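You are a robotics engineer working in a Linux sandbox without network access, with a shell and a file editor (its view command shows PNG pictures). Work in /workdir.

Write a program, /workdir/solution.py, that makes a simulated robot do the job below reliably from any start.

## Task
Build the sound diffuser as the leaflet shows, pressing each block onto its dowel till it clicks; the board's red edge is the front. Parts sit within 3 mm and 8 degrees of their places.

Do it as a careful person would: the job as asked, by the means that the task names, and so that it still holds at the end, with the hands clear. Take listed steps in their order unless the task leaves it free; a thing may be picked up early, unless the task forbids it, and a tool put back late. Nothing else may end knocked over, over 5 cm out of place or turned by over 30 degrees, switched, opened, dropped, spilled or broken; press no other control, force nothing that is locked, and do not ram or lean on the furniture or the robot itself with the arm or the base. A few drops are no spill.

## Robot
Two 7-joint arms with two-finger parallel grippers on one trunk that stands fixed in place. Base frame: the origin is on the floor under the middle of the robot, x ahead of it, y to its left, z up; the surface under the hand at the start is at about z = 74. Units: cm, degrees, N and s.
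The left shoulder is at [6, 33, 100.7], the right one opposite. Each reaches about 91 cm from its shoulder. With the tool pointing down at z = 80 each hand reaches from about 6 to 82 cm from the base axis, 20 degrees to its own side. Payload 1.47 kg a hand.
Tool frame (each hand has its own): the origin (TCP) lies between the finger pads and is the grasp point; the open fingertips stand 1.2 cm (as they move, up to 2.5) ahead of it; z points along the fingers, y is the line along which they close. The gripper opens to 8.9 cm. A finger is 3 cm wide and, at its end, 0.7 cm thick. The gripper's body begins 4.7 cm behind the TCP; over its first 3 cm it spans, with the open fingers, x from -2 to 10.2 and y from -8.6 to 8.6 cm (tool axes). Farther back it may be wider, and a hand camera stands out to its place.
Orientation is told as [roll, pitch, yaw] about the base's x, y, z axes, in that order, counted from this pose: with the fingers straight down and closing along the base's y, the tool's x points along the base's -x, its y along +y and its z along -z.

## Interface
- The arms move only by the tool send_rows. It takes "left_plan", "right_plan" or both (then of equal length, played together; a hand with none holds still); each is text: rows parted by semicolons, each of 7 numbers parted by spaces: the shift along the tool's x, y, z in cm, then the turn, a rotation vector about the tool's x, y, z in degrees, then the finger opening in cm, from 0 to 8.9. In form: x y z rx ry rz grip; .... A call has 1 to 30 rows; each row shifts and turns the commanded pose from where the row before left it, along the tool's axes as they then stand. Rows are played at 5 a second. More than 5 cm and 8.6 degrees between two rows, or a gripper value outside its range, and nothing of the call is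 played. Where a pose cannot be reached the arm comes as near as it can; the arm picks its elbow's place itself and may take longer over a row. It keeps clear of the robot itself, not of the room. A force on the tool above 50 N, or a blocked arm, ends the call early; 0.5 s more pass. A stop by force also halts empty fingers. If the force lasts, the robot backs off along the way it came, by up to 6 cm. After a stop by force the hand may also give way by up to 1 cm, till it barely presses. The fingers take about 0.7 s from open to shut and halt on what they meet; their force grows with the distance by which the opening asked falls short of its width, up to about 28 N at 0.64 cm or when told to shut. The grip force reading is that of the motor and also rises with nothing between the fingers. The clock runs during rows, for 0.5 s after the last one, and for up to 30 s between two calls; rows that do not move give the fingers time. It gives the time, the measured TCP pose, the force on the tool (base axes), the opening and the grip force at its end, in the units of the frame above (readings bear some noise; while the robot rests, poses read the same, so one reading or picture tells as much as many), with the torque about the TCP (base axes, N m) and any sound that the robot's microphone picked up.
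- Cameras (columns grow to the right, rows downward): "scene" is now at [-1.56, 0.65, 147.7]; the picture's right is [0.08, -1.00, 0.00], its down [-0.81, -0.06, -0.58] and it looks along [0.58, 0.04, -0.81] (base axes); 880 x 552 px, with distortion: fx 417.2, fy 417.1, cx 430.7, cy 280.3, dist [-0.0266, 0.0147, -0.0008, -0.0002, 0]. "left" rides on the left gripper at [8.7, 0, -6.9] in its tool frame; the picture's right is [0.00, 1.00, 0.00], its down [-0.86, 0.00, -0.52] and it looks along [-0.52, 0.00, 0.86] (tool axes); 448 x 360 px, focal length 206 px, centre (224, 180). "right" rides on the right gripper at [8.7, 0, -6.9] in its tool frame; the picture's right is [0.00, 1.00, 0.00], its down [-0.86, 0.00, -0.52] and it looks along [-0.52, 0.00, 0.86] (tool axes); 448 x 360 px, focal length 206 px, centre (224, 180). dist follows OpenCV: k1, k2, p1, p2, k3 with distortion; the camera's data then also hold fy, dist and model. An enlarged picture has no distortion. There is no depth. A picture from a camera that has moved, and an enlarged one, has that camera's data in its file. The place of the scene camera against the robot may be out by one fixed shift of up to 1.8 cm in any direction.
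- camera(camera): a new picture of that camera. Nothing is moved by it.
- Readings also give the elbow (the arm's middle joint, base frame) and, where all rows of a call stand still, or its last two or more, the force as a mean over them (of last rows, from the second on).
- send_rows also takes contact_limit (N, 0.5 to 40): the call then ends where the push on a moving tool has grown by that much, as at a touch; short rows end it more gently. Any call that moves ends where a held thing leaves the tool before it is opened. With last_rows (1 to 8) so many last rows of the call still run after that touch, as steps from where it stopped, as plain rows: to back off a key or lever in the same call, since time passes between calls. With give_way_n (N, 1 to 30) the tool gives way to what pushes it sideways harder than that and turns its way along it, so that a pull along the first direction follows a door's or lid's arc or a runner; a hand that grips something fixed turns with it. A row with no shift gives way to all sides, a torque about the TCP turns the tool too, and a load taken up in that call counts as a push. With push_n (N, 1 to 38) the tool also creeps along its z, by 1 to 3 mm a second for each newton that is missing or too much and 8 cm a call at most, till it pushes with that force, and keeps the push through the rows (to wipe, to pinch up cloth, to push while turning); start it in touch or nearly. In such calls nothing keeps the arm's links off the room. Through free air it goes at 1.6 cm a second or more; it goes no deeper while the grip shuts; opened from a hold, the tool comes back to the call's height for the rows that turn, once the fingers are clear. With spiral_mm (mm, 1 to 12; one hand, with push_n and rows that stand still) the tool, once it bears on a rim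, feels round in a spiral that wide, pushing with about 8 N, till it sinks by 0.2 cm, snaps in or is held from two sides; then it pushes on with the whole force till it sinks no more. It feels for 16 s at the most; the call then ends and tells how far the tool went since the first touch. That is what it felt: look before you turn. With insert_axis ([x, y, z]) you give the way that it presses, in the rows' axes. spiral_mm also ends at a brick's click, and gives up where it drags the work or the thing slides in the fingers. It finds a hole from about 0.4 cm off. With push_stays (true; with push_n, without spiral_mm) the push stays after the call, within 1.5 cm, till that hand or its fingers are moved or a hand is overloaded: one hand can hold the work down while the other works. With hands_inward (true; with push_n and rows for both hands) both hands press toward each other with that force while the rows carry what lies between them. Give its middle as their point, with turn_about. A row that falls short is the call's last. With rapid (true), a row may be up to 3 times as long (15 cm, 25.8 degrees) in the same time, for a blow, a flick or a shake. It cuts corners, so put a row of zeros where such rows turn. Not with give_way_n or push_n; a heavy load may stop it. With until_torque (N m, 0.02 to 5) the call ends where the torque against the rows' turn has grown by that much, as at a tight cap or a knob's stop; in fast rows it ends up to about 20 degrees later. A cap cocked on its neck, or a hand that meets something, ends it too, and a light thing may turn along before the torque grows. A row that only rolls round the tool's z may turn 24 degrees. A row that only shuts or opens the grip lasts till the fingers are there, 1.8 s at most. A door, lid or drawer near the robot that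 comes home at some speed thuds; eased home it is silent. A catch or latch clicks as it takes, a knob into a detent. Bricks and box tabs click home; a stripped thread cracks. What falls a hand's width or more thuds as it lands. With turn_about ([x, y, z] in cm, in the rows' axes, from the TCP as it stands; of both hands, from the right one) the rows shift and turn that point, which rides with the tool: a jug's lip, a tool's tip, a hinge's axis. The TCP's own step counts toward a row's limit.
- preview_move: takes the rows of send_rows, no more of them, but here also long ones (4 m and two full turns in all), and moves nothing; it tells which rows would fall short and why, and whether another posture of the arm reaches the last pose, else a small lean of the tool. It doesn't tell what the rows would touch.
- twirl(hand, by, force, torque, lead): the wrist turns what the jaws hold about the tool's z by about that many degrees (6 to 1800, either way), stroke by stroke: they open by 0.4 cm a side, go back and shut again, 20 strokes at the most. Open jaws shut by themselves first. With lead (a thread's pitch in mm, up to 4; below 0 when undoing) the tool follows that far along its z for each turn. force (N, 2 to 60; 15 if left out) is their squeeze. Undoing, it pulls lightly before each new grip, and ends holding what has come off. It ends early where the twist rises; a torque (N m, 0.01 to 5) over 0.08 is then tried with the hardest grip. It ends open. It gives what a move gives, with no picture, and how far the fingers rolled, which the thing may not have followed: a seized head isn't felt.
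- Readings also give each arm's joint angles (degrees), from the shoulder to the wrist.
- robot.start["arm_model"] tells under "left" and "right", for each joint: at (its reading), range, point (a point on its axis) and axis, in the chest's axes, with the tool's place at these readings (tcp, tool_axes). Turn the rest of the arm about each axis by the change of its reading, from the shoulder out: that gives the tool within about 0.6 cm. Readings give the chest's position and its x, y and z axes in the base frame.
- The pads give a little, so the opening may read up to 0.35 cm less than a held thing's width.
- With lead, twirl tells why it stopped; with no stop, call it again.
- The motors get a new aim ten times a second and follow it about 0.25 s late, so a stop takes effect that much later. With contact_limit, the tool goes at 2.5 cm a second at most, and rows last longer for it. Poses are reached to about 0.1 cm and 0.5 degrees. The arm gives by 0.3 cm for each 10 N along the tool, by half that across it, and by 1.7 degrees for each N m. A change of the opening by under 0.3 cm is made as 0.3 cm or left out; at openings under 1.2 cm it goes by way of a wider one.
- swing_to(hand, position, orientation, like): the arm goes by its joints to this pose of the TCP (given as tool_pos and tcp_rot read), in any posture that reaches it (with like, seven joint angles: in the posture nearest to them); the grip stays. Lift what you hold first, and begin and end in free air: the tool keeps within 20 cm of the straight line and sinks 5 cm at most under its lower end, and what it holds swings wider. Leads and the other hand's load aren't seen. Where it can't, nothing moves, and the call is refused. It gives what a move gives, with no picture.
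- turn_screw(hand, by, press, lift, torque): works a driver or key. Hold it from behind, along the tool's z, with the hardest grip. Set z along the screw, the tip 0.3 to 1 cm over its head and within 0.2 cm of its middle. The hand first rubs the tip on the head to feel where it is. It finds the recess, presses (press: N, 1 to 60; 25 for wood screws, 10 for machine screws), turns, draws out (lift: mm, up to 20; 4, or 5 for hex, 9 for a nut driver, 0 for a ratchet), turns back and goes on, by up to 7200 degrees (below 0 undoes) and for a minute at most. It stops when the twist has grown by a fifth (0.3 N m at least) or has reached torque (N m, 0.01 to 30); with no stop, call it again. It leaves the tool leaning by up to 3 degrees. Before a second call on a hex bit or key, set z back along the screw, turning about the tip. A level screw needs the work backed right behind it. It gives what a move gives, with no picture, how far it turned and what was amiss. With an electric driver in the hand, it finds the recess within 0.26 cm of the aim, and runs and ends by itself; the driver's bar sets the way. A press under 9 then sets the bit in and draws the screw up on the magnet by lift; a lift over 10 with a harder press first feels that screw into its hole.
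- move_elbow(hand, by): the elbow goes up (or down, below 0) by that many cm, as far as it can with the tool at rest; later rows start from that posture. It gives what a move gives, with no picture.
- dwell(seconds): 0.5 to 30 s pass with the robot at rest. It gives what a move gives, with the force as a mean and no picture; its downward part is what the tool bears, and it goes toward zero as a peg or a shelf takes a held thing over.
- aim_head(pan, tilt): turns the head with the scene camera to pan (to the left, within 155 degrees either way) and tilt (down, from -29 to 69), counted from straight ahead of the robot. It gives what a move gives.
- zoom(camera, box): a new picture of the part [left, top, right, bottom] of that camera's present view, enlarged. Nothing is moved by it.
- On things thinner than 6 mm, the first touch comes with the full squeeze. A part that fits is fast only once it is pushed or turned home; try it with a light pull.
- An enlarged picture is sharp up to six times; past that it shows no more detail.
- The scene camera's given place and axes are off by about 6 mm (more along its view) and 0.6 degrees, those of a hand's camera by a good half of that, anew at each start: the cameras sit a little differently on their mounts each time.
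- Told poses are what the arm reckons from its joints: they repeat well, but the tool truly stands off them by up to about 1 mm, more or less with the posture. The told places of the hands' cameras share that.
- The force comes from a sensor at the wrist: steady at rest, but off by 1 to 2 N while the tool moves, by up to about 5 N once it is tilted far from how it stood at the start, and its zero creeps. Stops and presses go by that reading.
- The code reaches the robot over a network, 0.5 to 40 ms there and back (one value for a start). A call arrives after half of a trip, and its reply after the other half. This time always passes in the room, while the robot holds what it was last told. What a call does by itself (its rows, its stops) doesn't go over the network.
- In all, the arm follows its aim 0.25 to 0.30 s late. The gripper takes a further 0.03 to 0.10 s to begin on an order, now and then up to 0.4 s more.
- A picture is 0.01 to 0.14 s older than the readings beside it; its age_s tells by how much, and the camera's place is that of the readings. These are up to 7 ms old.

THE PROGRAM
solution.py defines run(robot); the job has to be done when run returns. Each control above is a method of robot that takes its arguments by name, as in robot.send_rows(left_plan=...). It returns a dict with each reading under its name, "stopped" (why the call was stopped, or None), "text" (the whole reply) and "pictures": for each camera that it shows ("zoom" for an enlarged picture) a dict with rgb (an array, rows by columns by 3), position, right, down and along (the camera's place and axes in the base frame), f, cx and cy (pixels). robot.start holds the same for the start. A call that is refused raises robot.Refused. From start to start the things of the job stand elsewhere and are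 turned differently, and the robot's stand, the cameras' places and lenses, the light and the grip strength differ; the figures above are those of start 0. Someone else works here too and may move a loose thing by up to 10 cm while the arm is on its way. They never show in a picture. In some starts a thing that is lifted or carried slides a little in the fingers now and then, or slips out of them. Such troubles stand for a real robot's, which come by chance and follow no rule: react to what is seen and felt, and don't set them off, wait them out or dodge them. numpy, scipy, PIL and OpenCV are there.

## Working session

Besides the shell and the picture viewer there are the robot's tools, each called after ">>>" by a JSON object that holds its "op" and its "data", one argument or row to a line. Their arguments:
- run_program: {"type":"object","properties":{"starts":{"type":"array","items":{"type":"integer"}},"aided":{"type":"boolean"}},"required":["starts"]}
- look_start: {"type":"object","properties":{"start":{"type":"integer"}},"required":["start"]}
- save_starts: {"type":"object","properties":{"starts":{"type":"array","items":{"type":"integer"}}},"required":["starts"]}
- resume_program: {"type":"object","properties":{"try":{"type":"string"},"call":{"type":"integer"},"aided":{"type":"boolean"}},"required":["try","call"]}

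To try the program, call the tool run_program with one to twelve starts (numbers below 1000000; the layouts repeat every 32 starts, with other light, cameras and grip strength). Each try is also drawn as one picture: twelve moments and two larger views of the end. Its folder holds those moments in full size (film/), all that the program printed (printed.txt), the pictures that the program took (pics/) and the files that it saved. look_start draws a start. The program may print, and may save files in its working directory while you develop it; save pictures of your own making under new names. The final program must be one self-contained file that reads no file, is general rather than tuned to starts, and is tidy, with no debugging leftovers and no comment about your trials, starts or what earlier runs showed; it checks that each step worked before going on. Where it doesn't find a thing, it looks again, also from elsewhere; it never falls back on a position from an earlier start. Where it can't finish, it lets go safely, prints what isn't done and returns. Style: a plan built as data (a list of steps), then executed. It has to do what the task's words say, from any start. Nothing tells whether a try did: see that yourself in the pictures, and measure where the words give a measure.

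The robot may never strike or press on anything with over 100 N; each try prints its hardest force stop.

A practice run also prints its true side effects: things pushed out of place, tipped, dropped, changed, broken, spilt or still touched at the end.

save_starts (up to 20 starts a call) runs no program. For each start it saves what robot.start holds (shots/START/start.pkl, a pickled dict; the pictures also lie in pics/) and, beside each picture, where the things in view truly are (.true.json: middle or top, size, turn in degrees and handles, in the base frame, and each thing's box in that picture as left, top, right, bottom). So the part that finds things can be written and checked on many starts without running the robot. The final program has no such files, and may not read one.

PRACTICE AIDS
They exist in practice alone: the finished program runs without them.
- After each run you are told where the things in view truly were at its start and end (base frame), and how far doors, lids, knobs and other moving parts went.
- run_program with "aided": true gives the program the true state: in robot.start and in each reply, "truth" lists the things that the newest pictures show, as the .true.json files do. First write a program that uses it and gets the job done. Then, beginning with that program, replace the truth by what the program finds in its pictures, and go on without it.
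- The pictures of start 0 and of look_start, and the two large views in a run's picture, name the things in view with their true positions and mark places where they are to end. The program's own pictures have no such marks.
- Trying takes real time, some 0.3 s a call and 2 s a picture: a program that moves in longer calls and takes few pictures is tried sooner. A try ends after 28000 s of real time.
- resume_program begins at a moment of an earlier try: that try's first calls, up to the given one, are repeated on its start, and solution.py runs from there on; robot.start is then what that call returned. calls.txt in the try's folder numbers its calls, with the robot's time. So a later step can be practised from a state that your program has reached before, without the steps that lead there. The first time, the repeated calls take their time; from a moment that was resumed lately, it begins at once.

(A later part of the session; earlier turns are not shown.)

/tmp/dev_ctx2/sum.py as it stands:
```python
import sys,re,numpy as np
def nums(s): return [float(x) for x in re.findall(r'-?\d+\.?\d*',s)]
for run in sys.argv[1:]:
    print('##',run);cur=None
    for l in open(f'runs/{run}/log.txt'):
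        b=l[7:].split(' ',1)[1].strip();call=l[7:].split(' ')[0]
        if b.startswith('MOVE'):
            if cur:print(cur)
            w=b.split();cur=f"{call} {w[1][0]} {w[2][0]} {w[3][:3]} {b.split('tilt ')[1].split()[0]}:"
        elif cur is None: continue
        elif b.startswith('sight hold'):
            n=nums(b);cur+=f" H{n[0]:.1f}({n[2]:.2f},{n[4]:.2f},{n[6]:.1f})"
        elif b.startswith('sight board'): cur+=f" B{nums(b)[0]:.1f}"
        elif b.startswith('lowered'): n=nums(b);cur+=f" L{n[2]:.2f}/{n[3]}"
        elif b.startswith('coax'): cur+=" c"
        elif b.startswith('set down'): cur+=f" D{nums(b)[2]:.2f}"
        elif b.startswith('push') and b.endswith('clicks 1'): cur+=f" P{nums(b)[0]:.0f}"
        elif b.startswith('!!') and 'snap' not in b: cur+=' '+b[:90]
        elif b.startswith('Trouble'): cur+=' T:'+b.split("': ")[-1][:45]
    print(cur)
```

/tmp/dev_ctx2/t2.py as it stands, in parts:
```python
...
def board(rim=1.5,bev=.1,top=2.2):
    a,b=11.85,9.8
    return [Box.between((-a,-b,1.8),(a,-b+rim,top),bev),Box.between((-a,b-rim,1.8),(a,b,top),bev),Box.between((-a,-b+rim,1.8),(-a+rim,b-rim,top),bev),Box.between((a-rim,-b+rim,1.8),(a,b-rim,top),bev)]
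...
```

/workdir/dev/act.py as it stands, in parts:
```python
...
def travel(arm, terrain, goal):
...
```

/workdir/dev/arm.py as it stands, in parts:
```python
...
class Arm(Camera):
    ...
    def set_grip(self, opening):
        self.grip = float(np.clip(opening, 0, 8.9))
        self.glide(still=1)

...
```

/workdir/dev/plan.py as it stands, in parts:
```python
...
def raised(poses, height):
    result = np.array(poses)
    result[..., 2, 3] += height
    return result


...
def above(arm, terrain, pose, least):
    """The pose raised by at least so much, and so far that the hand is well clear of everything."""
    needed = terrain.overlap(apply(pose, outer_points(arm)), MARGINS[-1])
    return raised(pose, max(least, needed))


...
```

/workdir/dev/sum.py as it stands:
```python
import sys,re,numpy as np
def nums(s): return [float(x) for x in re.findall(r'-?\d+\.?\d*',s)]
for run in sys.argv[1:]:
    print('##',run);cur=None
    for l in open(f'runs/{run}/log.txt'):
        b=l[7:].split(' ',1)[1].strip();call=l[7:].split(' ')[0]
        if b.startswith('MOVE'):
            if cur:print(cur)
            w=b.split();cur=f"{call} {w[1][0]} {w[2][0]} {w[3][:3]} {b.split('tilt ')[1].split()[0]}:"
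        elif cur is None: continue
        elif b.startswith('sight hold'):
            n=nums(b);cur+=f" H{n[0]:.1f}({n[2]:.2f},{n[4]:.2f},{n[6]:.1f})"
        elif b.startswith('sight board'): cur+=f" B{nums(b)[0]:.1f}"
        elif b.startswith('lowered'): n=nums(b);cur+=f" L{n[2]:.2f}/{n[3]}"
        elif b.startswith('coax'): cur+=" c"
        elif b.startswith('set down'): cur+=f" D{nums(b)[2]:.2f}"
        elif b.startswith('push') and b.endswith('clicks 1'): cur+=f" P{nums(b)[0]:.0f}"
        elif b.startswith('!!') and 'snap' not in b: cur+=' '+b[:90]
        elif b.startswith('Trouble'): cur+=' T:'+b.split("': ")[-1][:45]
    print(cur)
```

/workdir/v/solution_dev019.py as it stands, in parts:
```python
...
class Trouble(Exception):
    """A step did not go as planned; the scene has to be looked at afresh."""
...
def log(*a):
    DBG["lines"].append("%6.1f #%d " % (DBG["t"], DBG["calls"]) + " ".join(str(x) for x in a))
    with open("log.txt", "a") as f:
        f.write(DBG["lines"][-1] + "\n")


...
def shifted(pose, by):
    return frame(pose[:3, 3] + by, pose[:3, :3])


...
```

```bash
cd /workdir && cat dev/build.py dev/dbg.py; sed -n 172,278p dev/find.py; grep checkpoint runs/019_start21/log.txt | tr '\n' ';'; ls runs/019_start21 | head -30
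```

```text
"""build.py [final] [limit=N] [state=path] [out=path] [exp=file]"""
import sys,base64,re
opt=dict(a.split('=') if '=' in a else (a,1) for a in sys.argv[1:])
parts=['head','geo','vis','kit','find','arm','room','plan','scene','act']
txt={p:open(f'/workdir/dev/{p}.py').read() for p in parts}
if 'final' in opt:
    s=''.join(txt.values())
    s='\n'.join(l for l in s.split('\n') if not l.endswith('#D')).replace('#F ','')
else:
    d=open('/workdir/dev/dbg.py').read().replace('LIMIT = 99','LIMIT = %s'%opt.get('limit',99))
    if 'state' in opt: d=d.replace('STATE = None','STATE = %r'%base64.b64encode(open(opt['state'],'rb').read()).decode())
    s=txt['head']+d+''.join(txt[p] for p in parts[1:])
    if 'exp' in opt: s+='\n\n'+open(opt['exp']).read()
    s+='''

real_run = run


def run(robot):
    if STATE:
        globals()["preparation"] = lambda scene: []
        pics = {n: robot.camera(camera=n)["pictures"][n] for n in ("scene", "left", "right")}
        robot.start["pictures"] = pics
    try:
        real_run(Spy(robot))
    except Done:
        say("limit reached", DBG["t"], time.time() - DBG["t0"])
'''
open(opt.get('out','/workdir/solution.py'),'w').write(s)
compile(s,'solution.py','exec')
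import base64, pickle, time, zlib
np.set_printoptions(precision=2, suppress=True, linewidth=170)
DBG = dict(t=0.0, calls=0, t0=time.time(), lines=[], pics=0)
LIMIT = 99
STATE = None


def log(*a):
    DBG["lines"].append("%6.1f #%d " % (DBG["t"], DBG["calls"]) + " ".join(str(x) for x in a))
    with open("log.txt", "a") as f:
        f.write(DBG["lines"][-1] + "\n")


say = print
print = log


def note_reply(arm, reply):
    DBG["t"] = reply["time"]
    extra = [l for l in reply["text"].splitlines() if l.startswith("heard") or "leave" in l or "left the" in l]
    if extra or (reply["stopped"] and "force on the tool changed" not in reply["stopped"]):
        log("   !!", extra, reply["stopped"])


def tilt_of(p):
    return np.degrees(np.arccos(min(1, -p[2, 2]))) * np.sign(p[2, 0] + 1e-6)


def log_move(m):
    log("MOVE %s %s %s from %s to %s tilt %.0f/%.0f cost %.1f open %.1f cert %s" % (m.arm.name, m.block.colour, "insert" if m.cell else "stand" if m.goal[2, 2] > .9 else "lay",
        m.block.centre, m.goal[:3, 3], tilt_of(m.block.pose @ m.approach), tilt_of(m.goal @ m.hold), m.cost, m.opening, m.block.certainty))


def log_scene(s):
    log("  survey", {c[0]: sum(b.colour == c for b in s.blocks) for c in BLOCK_LENGTH}, "missing", [c for c in BLOCK_LENGTH if s.missing(c)])


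class Done(BaseException):
    pass


def state_of(s):
    return dict(board=s.board, leaflet=(s.leaflet.pose, s.leaflet.half), pattern=s.pattern, placed=dict(s.placed), top=s.top.astype(np.float16),
                blocks=[(b.colour, b.pose, b.certainty, b.failures, b.examined) for b in s.blocks], calls=DBG["calls"],
                cams=[(c.fix, c.grey) for c in [s.head] + s.arms], clutter=s.clutter.astype(np.float16))


def checkpoint(s):
    log("checkpoint", len(s.placed))
    with open("ck%d.bin" % DBG["calls"], "wb") as f:
        f.write(zlib.compress(pickle.dumps(state_of(s))))
    if len(s.placed) >= LIMIT:
        raise Done


class Spy:
    def __init__(self, robot):
        self.robot, self.start, self.Refused = robot, robot.start, robot.Refused

    def __getattr__(self, name):
        def call(**k):
            DBG["calls"] += 1
            r = getattr(self.robot, name)(**k)
            for n, p in (r.get("pictures") or {}).items():
                with open("cams.pkl", "ab") as f:
                    pickle.dump((DBG["calls"], n, k.get("camera"), {a: b for a, b in p.items() if a != "rgb"}, {a: b for a, b in r.items() if a not in ("pictures", "text")}), f)
            return r
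        return call


def restore(s):
    if STATE:
        d = pickle.loads(zlib.decompress(base64.b64decode(STATE)))
        s.board, s.leaflet, s.pattern, s.placed, s.top = d["board"], Box(*d["leaflet"]), d["pattern"], d["placed"], d["top"].astype(np.float32)
        s.blocks = [Block(*b) for b in d["blocks"]]
        s.clutter = d["clutter"].astype(np.float32)
        s.fixtures = np.maximum(leaflet_heights(s.leaflet), keep_out_heights(s.top))
        for c, (fix, grey) in zip([s.head] + s.arms, d["cams"]):
            c.fix, c.grey = fix, grey
        DBG["calls"] = d["calls"]


def dump(kind, *a):
    with open("dump.pkl", "ab") as f:
        pickle.dump((kind, DBG["calls"]) + a, f)


def log_error(e):
    DBG["troubles"] = DBG.get("troubles", 0) + 1
    if not isinstance(e, Trouble):
        import traceback
        log("BUG", traceback.format_exc())
        say("BUG", repr(e)[:200])


def finish(s):
    say("placed", len(s.placed), "troubles", DBG.get("troubles", 0), "sim %.0f real %.0f" % (DBG["t"], time.time() - DBG["t0"]))


            if not fresh:
                break
    return found


def stray_places(view, mask):
    """Roughly where the patches lie that may be part of a block, the largest first."""
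    places = []
    for pixels in patches(mask, 30):
        place = on_plane(view, pixels.mean(0), TABLE + 4)
        if 3 < len(pixels) * (np.linalg.norm(place - view.eye) / view.focal[0]) ** 2 < 120:
            places.append(place)
    return places


def stray_middle(sights, place):
    """The middle of the space near the place that the views show filled, or None.

    A sight is a view, its pixels of the block's colour, and those of them that nothing known explains.
    """
    span = np.arange(-9, 9.1, 0.75)
    points = np.array(list(itertools.product(place[0] + span, place[1] + span, TABLE + np.arange(0.5, 18, 0.75))))
    votes = sum(sample(fresh.astype(np.float32), view.project(points).reshape(len(span), -1, 2)).ravel()
                * view.inside(view.project(points)) for view, _, fresh in sights)
    filled = points[votes > max(1.5, votes.max() - 0.5)]
    return np.median(filled, 0) if len(filled) > 4 else None


def fit_stray(sights, colour, middle, known, heights, chance):
    """A block that may lean or lie on other things, found from its outlines in several views; or None."""
    shape = block_shape(colour)
    half, core = shape[0].half, skin([Box(frame(), shape[0].half - 0.4)], 1.5)
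    probes = []
    for view, painted, fresh in sights:
        span = np.linspace(-1, 1, 34) * (np.linalg.norm(half) + 2.5) * view.focal[0] / np.linalg.norm(middle - view.eye)
        uv = np.round(view.project(middle) + np.array(list(itertools.product(span, span)))).astype(int)
        uv = uv[view.inside(uv)]
        worth = np.where(fresh, 1.0, np.where(painted, 0.0, -0.7))[uv[:, 1], uv[:, 0]]
        probes.append((view.eye, view.rays(uv), worth, first_hits(known + view.blockers, view.eye, view.rays(uv))))
    full = max(sum(worth.clip(0).sum() for _, _, worth, _ in probes), 1)

    def rate(poses):
        points = spread_out(poses, core)
        sunk = (points[..., 2] < TABLE + on_grid(heights, points)).mean(1)
        return sum((hits(poses, half, eye, rays) < ends) @ worth for eye, rays, worth, ends in probes) / full - sunk

    def scatter(pose, count, shift, angle):
        poses = np.tile(pose, (count, 1, 1))
        poses[1:, :3, 3] += chance.normal(0, shift, (count - 1, 3))
        turns = Rotation.from_rotvec(chance.normal(0, angle, (count - 1, 3)), degrees=True)
        poses[1:, :3, :3] = turns.as_matrix() @ pose[:3, :3]
        return poses

    starts, rated = scatter(frame(middle), 1200, 0.8, 120), []
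    for pose in starts[np.argsort(-rate(starts))[:8]]:
        for width in 0.85 ** np.arange(14):
            poses = scatter(pose, 40, 0.6 * width, 14 * width)
            pose = poses[rate(poses).argmax()]
        pose, share, count = fit_body([view for view, _, _ in sights], shape, pose, (0.5, 0.5, 0.5, 6, 6, 6),
                                      (0.6, 0.4, 0.25, 0.15), known)
        rated.append((share, rate(pose[None])[0], count, pose))
    share, cover, count, pose = max(rated, key=lambda fit: fit[0] + fit[1])
    log(f"  stray {colour} share {share:.2f} cover {cover:.2f} n {count} at {pose[:3, 3]} axis {pose[:3, 2]}")  #D
    return Block(colour, pose, failures=1) if share > 0.55 and cover > 0.55 and count > 30 else None


def hole_contrast(view, block, end, others):
    """How much the middle of an end face stands out from the rest, or None where it is badly seen."""
    face = apply(block.pose, (0, 0, end * (block.length / 2 + 0.05)))
    ray = view.eye - face
    facing = unit(ray) @ block.pose[:3, 2] * end
    if facing < 0.2 or facing * view.focal[0] / np.linalg.norm(ray) < 4:
        return None
    x, y = (grid.ravel() for grid in np.meshgrid(np.linspace(-1.45, 1.45, 30), np.linspace(-1.45, 1.45, 30)))
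    points = apply(block.pose, np.stack([x, y, np.full_like(x, end * block.length / 2)], 1))
    seen = view.sees(points, others)
    middle, round_it = seen & (np.hypot(x, y) < 0.62), seen & (np.hypot(x, y) > 0.9)
    if middle.sum() < 0.9 * (np.hypot(x, y) < 0.62).sum() or round_it.sum() < 300:
        return None
    level = sample(view.rgb.astype(np.float32).sum(2), view.project(points).reshape(30, 30, 2))
    level = cv2.GaussianBlur(np.log(level + 10), (0, 0), 1.0).ravel()
    terms = np.stack([x ** i * y ** j for i in range(3) for j in range(3 - i)], 1)
    rest = level - terms @ np.linalg.lstsq(terms[round_it], level[round_it], rcond=None)[0]
    return rest[middle].std() / (rest[round_it].std() + 0.004)


def judge_hole(view, block, others, weight):
    """Adds what the view tells of which end of the block has the hole."""
    for end in (1, -1):
        contrast = hole_contrast(view, block, end, others)
        if contrast is not None:
            log(f"   hole {block.colour} end {end} contrast {contrast:.1f} w {weight}")  #D
            block.weigh(-end * weight * (2 if contrast > 2.8 else -1 if contrast < 1.7 else 0))
            return


def paint_cover(view, masks, block, others):
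    """The share of the block that the view can show, and the share of that which has the block's paint."""
    box = block.boxes()[0]
    points = skin([Box(box.pose, box.half - 0.4)], 1.0)
    seen = view.sees(points, others)
    if not seen.any():
        return 0.0, 0.0
    column, row = np.round(view.project(points[seen])).astype(int).T
    return seen.mean(), masks[block.colour][row, column].mean()


  75.5 #61 checkpoint 0; 127.1 #120 checkpoint 1; 144.0 #132 checkpoint 1; 182.4 #169 checkpoint 2; 231.2 #211 checkpoint 3; 277.5 #252 checkpoint 4; 330.3 #296 checkpoint 5; 412.2 #357 checkpoint 6; 493.4 #418 checkpoint 7; 565.7 #471 checkpoint 8; 646.8 #533 checkpoint 9; 714.1 #583 checkpoint 10; 783.9 #638 checkpoint 11; 861.1 #699 checkpoint 12; 937.9 #760 checkpoint 13;1039.4 #836 checkpoint 14;1104.2 #868 checkpoint 14;1174.5 #923 checkpoint 15;1248.8 #980 checkpoint 16;1330.9 #1040 checkpoint 17;1413.9 #1100 checkpoint 18;calls.txt
cams.pkl
ck1040.bin
ck1100.bin
ck120.bin
ck132.bin
ck169.bin
ck211.bin
ck252.bin
ck296.bin
ck357.bin
ck418.bin
ck471.bin
ck533.bin
ck583.bin
ck61.bin
ck638.bin
ck699.bin
ck760.bin
ck836.bin
ck868.bin
ck923.bin
ck980.bin
dump.pkl
film
film.png
log.txt
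pics
printed.txt
solution.py
```

```bash
cd /workdir && cat > dev/x2.py <<'EOF'
real_insert = insert
DROP = dict(rng=None, at=None)


def insert(scene, move):
    if DROP["rng"] is None:
        DROP["rng"] = rng = np.random.default_rng(int(scene.board[0, 3] * 10))
        DROP["at"] = {int(rng.integers(1, 7)), int(rng.integers(7, 13)), int(rng.integers(13, 19))}
    n, rng = len(scene.placed), DROP["rng"]
    if n in DROP["at"]:
        DROP["at"].remove(n)
        arm, terrain = move.arm, scene.terrain(caution=move.caution)
        pose = shifted(move.goal @ move.hold, np.array([*rng.uniform(-3, 3, 2), 0]))
        travel(arm, terrain, raised(above(arm, terrain, pose, 4), rng.uniform(0, 3)))
        log("INJECTED DROP", move.block.colour, n)
        arm.set_grip(6.5)
        arm.set_grip(0)
        raise Trouble("injected drop")
    real_insert(scene, move)
EOF
python dev/build.py exp=dev/x2.py
```

```text
(no output)
```

>>> {"op": "run_program", "data": {
  "starts": [9,10,12,13,14,15]
}}

```text
start 9: the program ran to its end; ended at 1620 s after 1186 calls; force stops 0; side effects: none; picture: runs/020_start9/film.png
truly, at the start (base frame, cm): diffuser board middle [62.5, 0.0, 75.5], turned -90.0 degrees; cream diffuser block middle [52.3, 16.1, 75.2], turned -2.0 degrees; cream diffuser block middle [44.7, 50.0, 75.2], turned 90.0 degrees; cream diffuser block middle [52.0, 31.3, 75.2], turned 99.0 degrees; cream diffuser block middle [73.2, 35.5, 75.2], turned -92.0 degrees; cream diffuser block middle [64.3, 28.6, 75.2], turned -48.0 degrees; orange diffuser block middle [43.2, -16.1, 76.0], turned 75.0 degrees; orange diffuser block middle [62.0, -26.0, 76.0], turned 69.0 degrees; orange diffuser block middle [53.0, -19.7, 76.0], turned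 -123.0 degrees; orange diffuser block middle [65.8, -54.0, 76.0], turned 155.0 degrees; teal diffuser block middle [70.6, 16.3, 76.0], turned 1.0 degrees; teal diffuser block middle [76.9, 26.6, 76.0], turned -133.0 degrees; teal diffuser block middle [64.9, 43.2, 76.0], turned -74.0 degrees; teal diffuser block middle [36.2, 19.2, 76.0], turned -78.0 degrees; teal diffuser block middle [63.1, 52.0, 76.0], turned -169.0 degrees; blue diffuser block middle [72.6, -29.9, 76.0], turned -118.0 degrees
truly, at the end (base frame, cm): diffuser board middle [61.7, 0.4, 75.5], turned -92.0 degrees; cream diffuser block middle [63.7, -3.8, 77.1], turned 178.0 degrees; cream diffuser block middle [68.0, 4.4, 77.1], turned 88.0 degrees; cream diffuser block middle [59.4, -7.9, 77.1], turned -92.0 degrees; cream diffuser block middle [55.5, 0.6, 77.1], turned 88.0 degrees; cream diffuser block middle [55.7, 8.9, 77.1], turned 178.0 degrees; orange diffuser block middle [55.3, -3.6, 78.3], turned -92.0 degrees; orange diffuser block middle [64.0, 8.6, 78.3], turned 178.0 degrees; orange diffuser block middle [67.8, -4.0, 78.3], turned -2.0 degrees; orange diffuser block middle [59.7, 4.6, 78.3], turned 88.0 degrees; teal diffuser block middle [55.2, -7.8, 79.6], turned 88.0 degrees; teal diffuser block middle [59.6, 0.4, 79.6], turned 88.0 degrees; teal diffuser block middle [67.7, -8.1, 79.6], turned -2.0 degrees; teal diffuser block middle [55.6, 4.7, 79.6], turned 88.0 degrees; teal diffuser block middle [68.2, 8.5, 79.6], turned -92.0 degrees; blue diffuser block middle [72.6, -29.9, 76.0], turned -118.0 degrees
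placed 14 troubles 14 sim 1604 real 1375

start 10: the program ran to its end; ended at 1619 s after 1220 calls; force stops 0; side effects: none; picture: runs/020_start10/film.png
truly, at the start (base frame, cm): diffuser board middle [62.5, -10.0, 75.5], turned 179.0 degrees; cream diffuser block middle [67.8, 7.0, 75.2], turned -128.0 degrees; cream diffuser block middle [46.7, 7.1, 75.2], turned 94.0 degrees; cream diffuser block middle [63.3, 18.7, 75.2], turned 174.0 degrees; cream diffuser block middle [53.0, 16.3, 75.2], turned -91.0 degrees; cream diffuser block middle [46.1, -0.4, 75.2], turned -127.0 degrees; orange diffuser block middle [39.8, -21.3, 76.0], turned -130.0 degrees; orange diffuser block middle [44.5, -9.1, 76.0], turned -115.0 degrees; orange diffuser block middle [67.5, -41.2, 76.0], turned -31.0 degrees; orange diffuser block middle [42.4, -44.5, 76.0], turned 120.0 degrees; teal diffuser block middle [45.0, 25.7, 76.0], turned -53.0 degrees; teal diffuser block middle [32.4, 2.3, 76.0], turned 157.0 degrees; teal diffuser block middle [47.6, 40.2, 76.0], turned -84.0 degrees; teal diffuser block middle [71.4, 16.6, 76.0], turned -85.0 degrees; teal diffuser block middle [60.2, 31.0, 76.0], turned -147.0 degrees; blue diffuser block middle [63.1, -51.8, 76.0], turned 102.0 degrees
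truly, at the end (base frame, cm): diffuser board middle [62.6, -9.8, 75.5], turned -176.0 degrees; cream diffuser block middle [54.2, -8.3, 77.1], turned 4.0 degrees; cream diffuser block middle [70.5, -2.9, 77.1], turned -177.0 degrees; cream diffuser block middle [62.2, -3.5, 77.1], turned -176.0 degrees; cream diffuser block middle [67.2, -15.7, 77.1], turned 95.0 degrees; cream diffuser block middle [58.6, -12.1, 77.1], turned -86.0 degrees; orange diffuser block middle [66.6, -7.4, 78.3], turned 4.0 degrees; orange diffuser block middle [58.0, -3.8, 78.3], turned -176.0 degrees; orange diffuser block middle [58.9, -16.3, 78.3], turned 94.0 degrees; orange diffuser block middle [71.1, -11.2, 78.3], turned 4.0 degrees; teal diffuser block middle [62.5, -7.7, 79.6], turned -176.0 degrees; teal diffuser block middle [54.8, -16.6, 79.6], turned -86.0 degrees; teal diffuser block middle [53.9, -4.1, 79.6], turned -86.0 degrees; teal diffuser block middle [66.3, -3.2, 79.6], turned 94.0 degrees; teal diffuser block middle [71.4, -15.4, 79.6], turned 94.0 degrees; blue diffuser block middle [63.1, -51.8, 76.0], turned 102.0 degrees
placed 15 troubles 15 sim 1619 real 1306

start 12: the program ran to its end; ended at 1944 s after 1483 calls; force stops 0; side effects: none; picture: runs/020_start12/film.png
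truly, at the start (base frame, cm): diffuser board middle [65.7, -6.7, 75.5], turned -87.0 degrees; cream diffuser block middle [67.4, 52.0, 75.2], turned -125.0 degrees; cream diffuser block middle [58.0, 34.4, 75.2], turned 92.0 degrees; cream diffuser block middle [58.2, 24.8, 75.2], turned -72.0 degrees; cream diffuser block middle [44.6, 15.6, 75.2], turned -107.0 degrees; cream diffuser block middle [46.0, 8.2, 75.2], turned 87.0 degrees; orange diffuser block middle [50.7, 0.8, 76.0], turned 70.0 degrees; orange diffuser block middle [49.9, -37.6, 76.0], turned 104.0 degrees; orange diffuser block middle [56.8, -39.2, 76.0], turned -91.0 degrees; orange diffuser block middle [76.3, -41.9, 76.0], turned -91.0 degrees; teal diffuser block middle [47.9, -9.2, 76.0], turned -4.0 degrees; teal diffuser block middle [60.7, 13.5, 76.0], turned 54.0 degrees; teal diffuser block middle [67.4, 31.7, 76.0], turned -75.0 degrees; teal diffuser block middle [42.4, 40.5, 76.0], turned 60.0 degrees; teal diffuser block middle [75.6, 17.1, 76.0], turned 172.0 degrees; blue diffuser block middle [61.6, -31.6, 76.0], turned -170.0 degrees
truly, at the end (base frame, cm): diffuser board middle [65.4, -6.9, 75.5], turned -86.0 degrees; cream diffuser block middle [59.2, -7.3, 77.1], turned -176.0 degrees; cream diffuser block middle [58.6, 1.0, 77.1], turned 93.0 degrees; cream diffuser block middle [63.8, -15.4, 77.1], turned -86.0 degrees; cream diffuser block middle [71.3, -2.4, 77.1], turned -176.0 degrees; orange diffuser block middle [63.0, -2.9, 78.3], turned 93.0 degrees; orange diffuser block middle [66.9, 1.5, 78.3], turned 4.0 degrees; orange diffuser block middle [71.9, -10.7, 78.3], turned -87.0 degrees; orange diffuser block middle [59.4, -11.5, 78.3], turned 93.0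 degrees; teal diffuser block middle [59.7, -15.6, 79.6], turned 4.0 degrees; teal diffuser block middle [72.1, -14.8, 79.6], turned -86.0 degrees; teal diffuser block middle [71.1, 1.8, 79.6], turned -87.0 degrees; teal diffuser block middle [58.9, -3.2, 79.6], turned -176.0 degrees; teal diffuser block middle [63.3, -7.1, 79.6], turned -86.0 degrees; blue diffuser block middle [62.8, 1.2, 80.8], turned -176.0 degrees; blue diffuser block middle [63.6, -11.2, 80.8], turned 3.0 degrees
placed 19 troubles 4 sim 1943 real 1623

start 13: the program ran to its end; ended at 1907 s after 1420 calls; force stops 0; side effects: none; picture: runs/020_start13/film.png
truly, at the start (base frame, cm): diffuser board middle [65.5, -13.0, 75.5], turned -7.0 degrees; cream diffuser block middle [69.8, 11.2, 75.2], turned -121.0 degrees; cream diffuser block middle [36.7, 30.0, 75.2], turned -37.0 degrees; cream diffuser block middle [46.2, 17.6, 75.2], turned -43.0 degrees; cream diffuser block middle [55.7, 25.5, 75.2], turned 88.0 degrees; cream diffuser block middle [62.3, 10.8, 75.2], turned -49.0 degrees; orange diffuser block middle [43.6, -8.0, 76.0], turned 71.0 degrees; orange diffuser block middle [55.4, -32.1, 76.0], turned -94.0 degrees; orange diffuser block middle [74.0, -45.1, 76.0], turned 71.0 degrees; orange diffuser block middle [45.2, -40.9, 76.0], turned 98.0 degrees; teal diffuser block middle [46.1, 7.0, 76.0], turned -80.0 degrees; teal diffuser block middle [44.7, 28.7, 76.0], turned -111.0 degrees; teal diffuser block middle [64.3, 48.5, 76.0], turned -92.0 degrees; teal diffuser block middle [67.5, 22.3, 76.0], turned -24.0 degrees; teal diffuser block middle [55.7, 40.2, 76.0], turned 129.0 degrees; blue diffuser block middle [76.7, -36.0, 76.0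], turned 11.0 degrees
truly, at the end (base frame, cm): diffuser board middle [64.8, -12.8, 75.5], turned -7.0 degrees; cream diffuser block middle [61.5, -6.1, 77.1], turned -96.0 degrees; cream diffuser block middle [55.8, -18.0, 77.1], turned -7.0 degrees; cream diffuser block middle [72.8, -15.9, 77.1], turned 83.0 degrees; cream diffuser block middle [64.1, -19.0, 77.1], turned 173.0 degrees; cream diffuser block middle [69.2, -11.3, 77.1], turned -7.0 degrees; orange diffuser block middle [56.8, -9.7, 78.3], turned 83.0 degrees; orange diffuser block middle [69.7, -7.2, 78.3], turned -8.0 degrees; orange diffuser block middle [60.4, -14.4, 78.3], turned 173.0 degrees; orange diffuser block middle [68.2, -19.5, 78.3], turned 172.0 degrees; teal diffuser block middle [72.3, -20.1, 79.6], turned -97.0 degrees; teal diffuser block middle [73.9, -7.7, 79.6], turned 83.0 degrees; teal diffuser block middle [59.9, -18.5, 79.6], turned -97.0 degrees; teal diffuser block middle [57.3, -5.6, 79.6], turned -97.0 degrees; teal diffuser block middle [64.6, -14.9, 79.6], turned 83.0 degrees; blue diffuser block middle [56.3, -13.9, 80.8], turned -7.0 degrees
placed 19 troubles 7 sim 1906 real 1604

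start 14: the program ran to its end; ended at 1877 s after 1401 calls; force stops 0; side effects: none; picture: runs/020_start14/film.png
truly, at the start (base frame, cm): diffuser board middle [66.6, -7.5, 75.5], turned -83.0 degrees; cream diffuser block middle [51.7, 28.8, 75.2], turned -93.0 degrees; cream diffuser block middle [64.1, 10.7, 75.2], turned -110.0 degrees; cream diffuser block middle [56.9, 14.7, 75.2], turned 39.0 degrees; cream diffuser block middle [71.6, 16.0, 75.2], turned -163.0 degrees; cream diffuser block middle [42.5, 5.2, 75.2], turned -69.0 degrees; orange diffuser block middle [55.6, -38.4, 76.0], turned -62.0 degrees; orange diffuser block middle [51.6, -50.0, 76.0], turned 115.0 degrees; orange diffuser block middle [69.5, -29.3, 76.0], turned 129.0 degrees; orange diffuser block middle [45.3, -26.6, 76.0], turned 8.0 degrees; teal diffuser block middle [45.1, -9.8, 76.0], turned -61.0 degrees; teal diffuser block middle [63.7, 32.8, 76.0], turned -173.0 degrees; teal diffuser block middle [37.8, 23.7, 76.0], turned 167.0 degrees; teal diffuser block middle [63.1, 25.4, 76.0], turned -178.0 degrees; teal diffuser block middle [51.0, 43.2, 76.0], turned -61.0 degrees; blue diffuser block middle [59.1, -27.7, 76.0], turned 100.0 degrees
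truly, at the end (base frame, cm): diffuser board middle [65.3, -7.7, 75.5], turned -84.0 degrees; cream diffuser block middle [59.1, -8.4, 77.1], turned 96.0 degrees; cream diffuser block middle [64.1, -16.2, 77.1], turned 96.0 degrees; cream diffuser block middle [67.8, -11.7, 77.1], turned 6.0 degrees; cream diffuser block middle [58.3, -0.1, 77.1], turned 6.0 degrees; cream diffuser block middle [71.1, -3.0, 77.1], turned 5.0 degrees; orange diffuser block middle [62.8, -3.8, 78.3], turned -84.0 degrees; orange diffuser block middle [71.9, -11.2, 78.3], turned -84.0 degrees; orange diffuser block middle [66.5, 0.8, 78.3], turned -84.0 degrees; orange diffuser block middle [59.5, -12.5, 78.3], turned 96.0 degrees; teal diffuser block middle [72.4, -15.4, 79.6], turned -84.0 degrees; teal diffuser block middle [63.2, -7.9, 79.6], turned 6.0 degrees; teal diffuser block middle [58.7, -4.2, 79.6], turned 96.0 degrees; teal diffuser block middle [60.0, -16.6, 79.6], turned -174.0 degrees; teal diffuser block middle [70.7, 1.2, 79.6], turned -174.0 degrees; blue diffuser block middle [62.4, 0.3, 80.8], turned 6.0 degrees
placed 19 troubles 9 sim 1877 real 1530

start 15: the program ran to its end; ended at 1020 s after 764 calls; force stops 0; side effects: none; picture: runs/020_start15/film.png
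truly, at the start (base frame, cm): diffuser board middle [63.7, 5.5, 75.5], turned -91.0 degrees; cream diffuser block middle [80.5, 40.0, 75.2], turned 37.0 degrees; cream diffuser block middle [43.7, 41.7, 75.2], turned -174.0 degrees; cream diffuser block middle [73.2, 22.6, 75.2], turned 27.0 degrees; cream diffuser block middle [67.3, 50.9, 75.2], turned 81.0 degrees; cream diffuser block middle [61.5, 22.7, 75.2], turned 83.0 degrees; orange diffuser block middle [71.6, -12.7, 76.0], turned 6.0 degrees; orange diffuser block middle [40.6, -28.2, 76.0], turned -2.0 degrees; orange diffuser block middle [52.3, -42.3, 76.0], turned 80.0 degrees; orange diffuser block middle [42.3, -17.7, 76.0], turned 31.0 degrees; teal diffuser block middle [48.8, 28.6, 76.0], turned 34.0 degrees; teal diffuser block middle [55.7, 37.2, 76.0], turned 95.0 degrees; teal diffuser block middle [43.3, 14.3, 76.0], turned -165.0 degrees; teal diffuser block middle [63.1, 40.0, 76.0], turned 131.0 degrees; teal diffuser block middle [46.8, 52.9, 76.0], turned 146.0 degrees; blue diffuser block middle [43.4, 0.1, 76.0], turned -82.0 degrees
truly, at the end (base frame, cm): diffuser board middle [63.9, 6.0, 75.5], turned -90.0 degrees; cream diffuser block middle [80.5, 40.0, 75.2], turned 37.0 degrees; cream diffuser block middle [70.3, 12.6, 77.8], turned 0.0 degrees; cream diffuser block middle [66.0, 27.6, 75.2], turned -180.0 degrees; cream diffuser block middle [62.9, 51.6, 75.2], turned -120.0 degrees; cream diffuser block middle [52.5, -24.9, 75.2], turned 120.0 degrees; orange diffuser block middle [71.6, -12.7, 76.0], turned 6.0 degrees; orange diffuser block middle [40.6, -28.2, 76.0], turned -2.0 degrees; orange diffuser block middle [52.3, -42.3, 76.0], turned 80.0 degrees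; orange diffuser block middle [42.3, -17.7, 76.0], turned 31.0 degrees; teal diffuser block middle [48.8, 28.6, 76.0], turned 34.0 degrees; teal diffuser block middle [55.7, 37.2, 76.0], turned 95.0 degrees; teal diffuser block middle [43.3, 14.3, 76.0], turned -165.0 degrees; teal diffuser block middle [63.1, 40.0, 76.0], turned 131.0 degrees; teal diffuser block middle [46.8, 52.9, 76.0], turned 146.0 degrees; blue diffuser block middle [43.4, 0.1, 76.0], turned -82.0 degrees
placed 0 troubles 10 sim 1020 real 850
```

```bash
cd /workdir; python dev/sum.py 020_start15 | sed 's/H1.0//g' | cut -c1-330
```

```text
## 020_start15
#83 l c ins 0/0: !! ['stopped (left hand): the held thing left the tool; the commanded pose is now the meas T:the left arm did not arrive (stopped (left ha
#103 l c ins 0/0: T:the left arm did not arrive (None). (0.02,-0.07,-0.0) (0.01,-0.07,0.1) D0.09
#131 l c ins 0/0: T:the left arm did not arrive (None). (0.01,-0.14,-0.1) (0.01,-0.00,-0.0) D0.00
#159 l c ins 0/0: (-0.02,-0.25,-0.1) B0.8 (0.01,-0.04,0.0) B0.8 (0.01,0.02,0.1) B0.8 L3.95/1.2 c c c c (-0.01,-0.20,-0.0) B0.8 (-0.02,-0.30,-0.1) B0.8 T:the cream block has shifted too far in the fi (0.02,0.01,-0.0) T:Trouble aside there is no place to put the cr
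#265 l c ins 0/0: (-0.00,-0.26,-0.1) B0.8 (0.01,-0.12,-0.1) B0.8 (0.00,-0.03,0.0) B0.8 L4.04/1.2 c c c c (-0.00,-0.14,-0.0) B0.8 T:the cream block has shifted too far in the fi (0.01,-0.01,-0.0) (0.00,-0.04,-0.1) D0.06
#370 l c ins 0/-0: (-0.00,-0.21,-0.1) B0.7 (0.01,-0.08,-0.0) B0.8 (0.02,0.00,-0.0) B0.7 L3.93/1.2 c c c c (-0.01,-0.16,-0.0) B0.8 H0.0(0.00,0.00,0.0) B0.7 L1.48/1.2 c L0.18/1.2 !! [] stopped in row 2 (left hand): the arm was blocked (hand on something outside); the c T:the cream block does not click.
#493 l c sta 15/15: T:the cream block is not where it was.
#544 r c sta 42/15: (0.01,0.02,0.2) D0.10
#564 l c ins 0/0: (-0.01,-0.20,-0.1) B0.7 (0.01,-0.01,0.0) B0.7 (-0.00,-0.03,0.0) B0.7 L3.93/1.2 c c c c (-0.01,-0.16,-0.0) B0.7 (0.01,0.03,0.0) B0.7 (0.01,-0.00,0.0) B0.7 L3.44/1.2 c c c c (0.01,-0.04,-0.0) B0.7 (0.01,-0.00,-0.0) B0.7 (-0.00,-0.03,0.0) B0.7 L3.46/1.2 c c c c T:the cream block does not go onto its dowel. (0.01,0
#662 l c ins 0/0: (-0.01,-0.06,0.0) B0.8 (0.01,-0.05,-0.0) B0.7 (0.02,0.03,0.0) B0.7 L3.85/1.2 c c c c (-0.01,-0.19,-0.1) B0.7 (0.01,-0.00,-0.0) B0.7 (0.00,0.00,-0.0) B0.7 L3.33/1.2 c c c c (0.01,-0.03,-0.0) B0.7 (-0.07,-0.27,13.7) B0.7 T:the cream block has shifted too far in the fi (0.00,-0.02,0.1) T:Trouble aside there is no 
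#739 l c ins 0/0: T:the left arm did not arrive (None). (0.07,0.45,0.1) (0.01,-0.02,-0.0) D0.08
```

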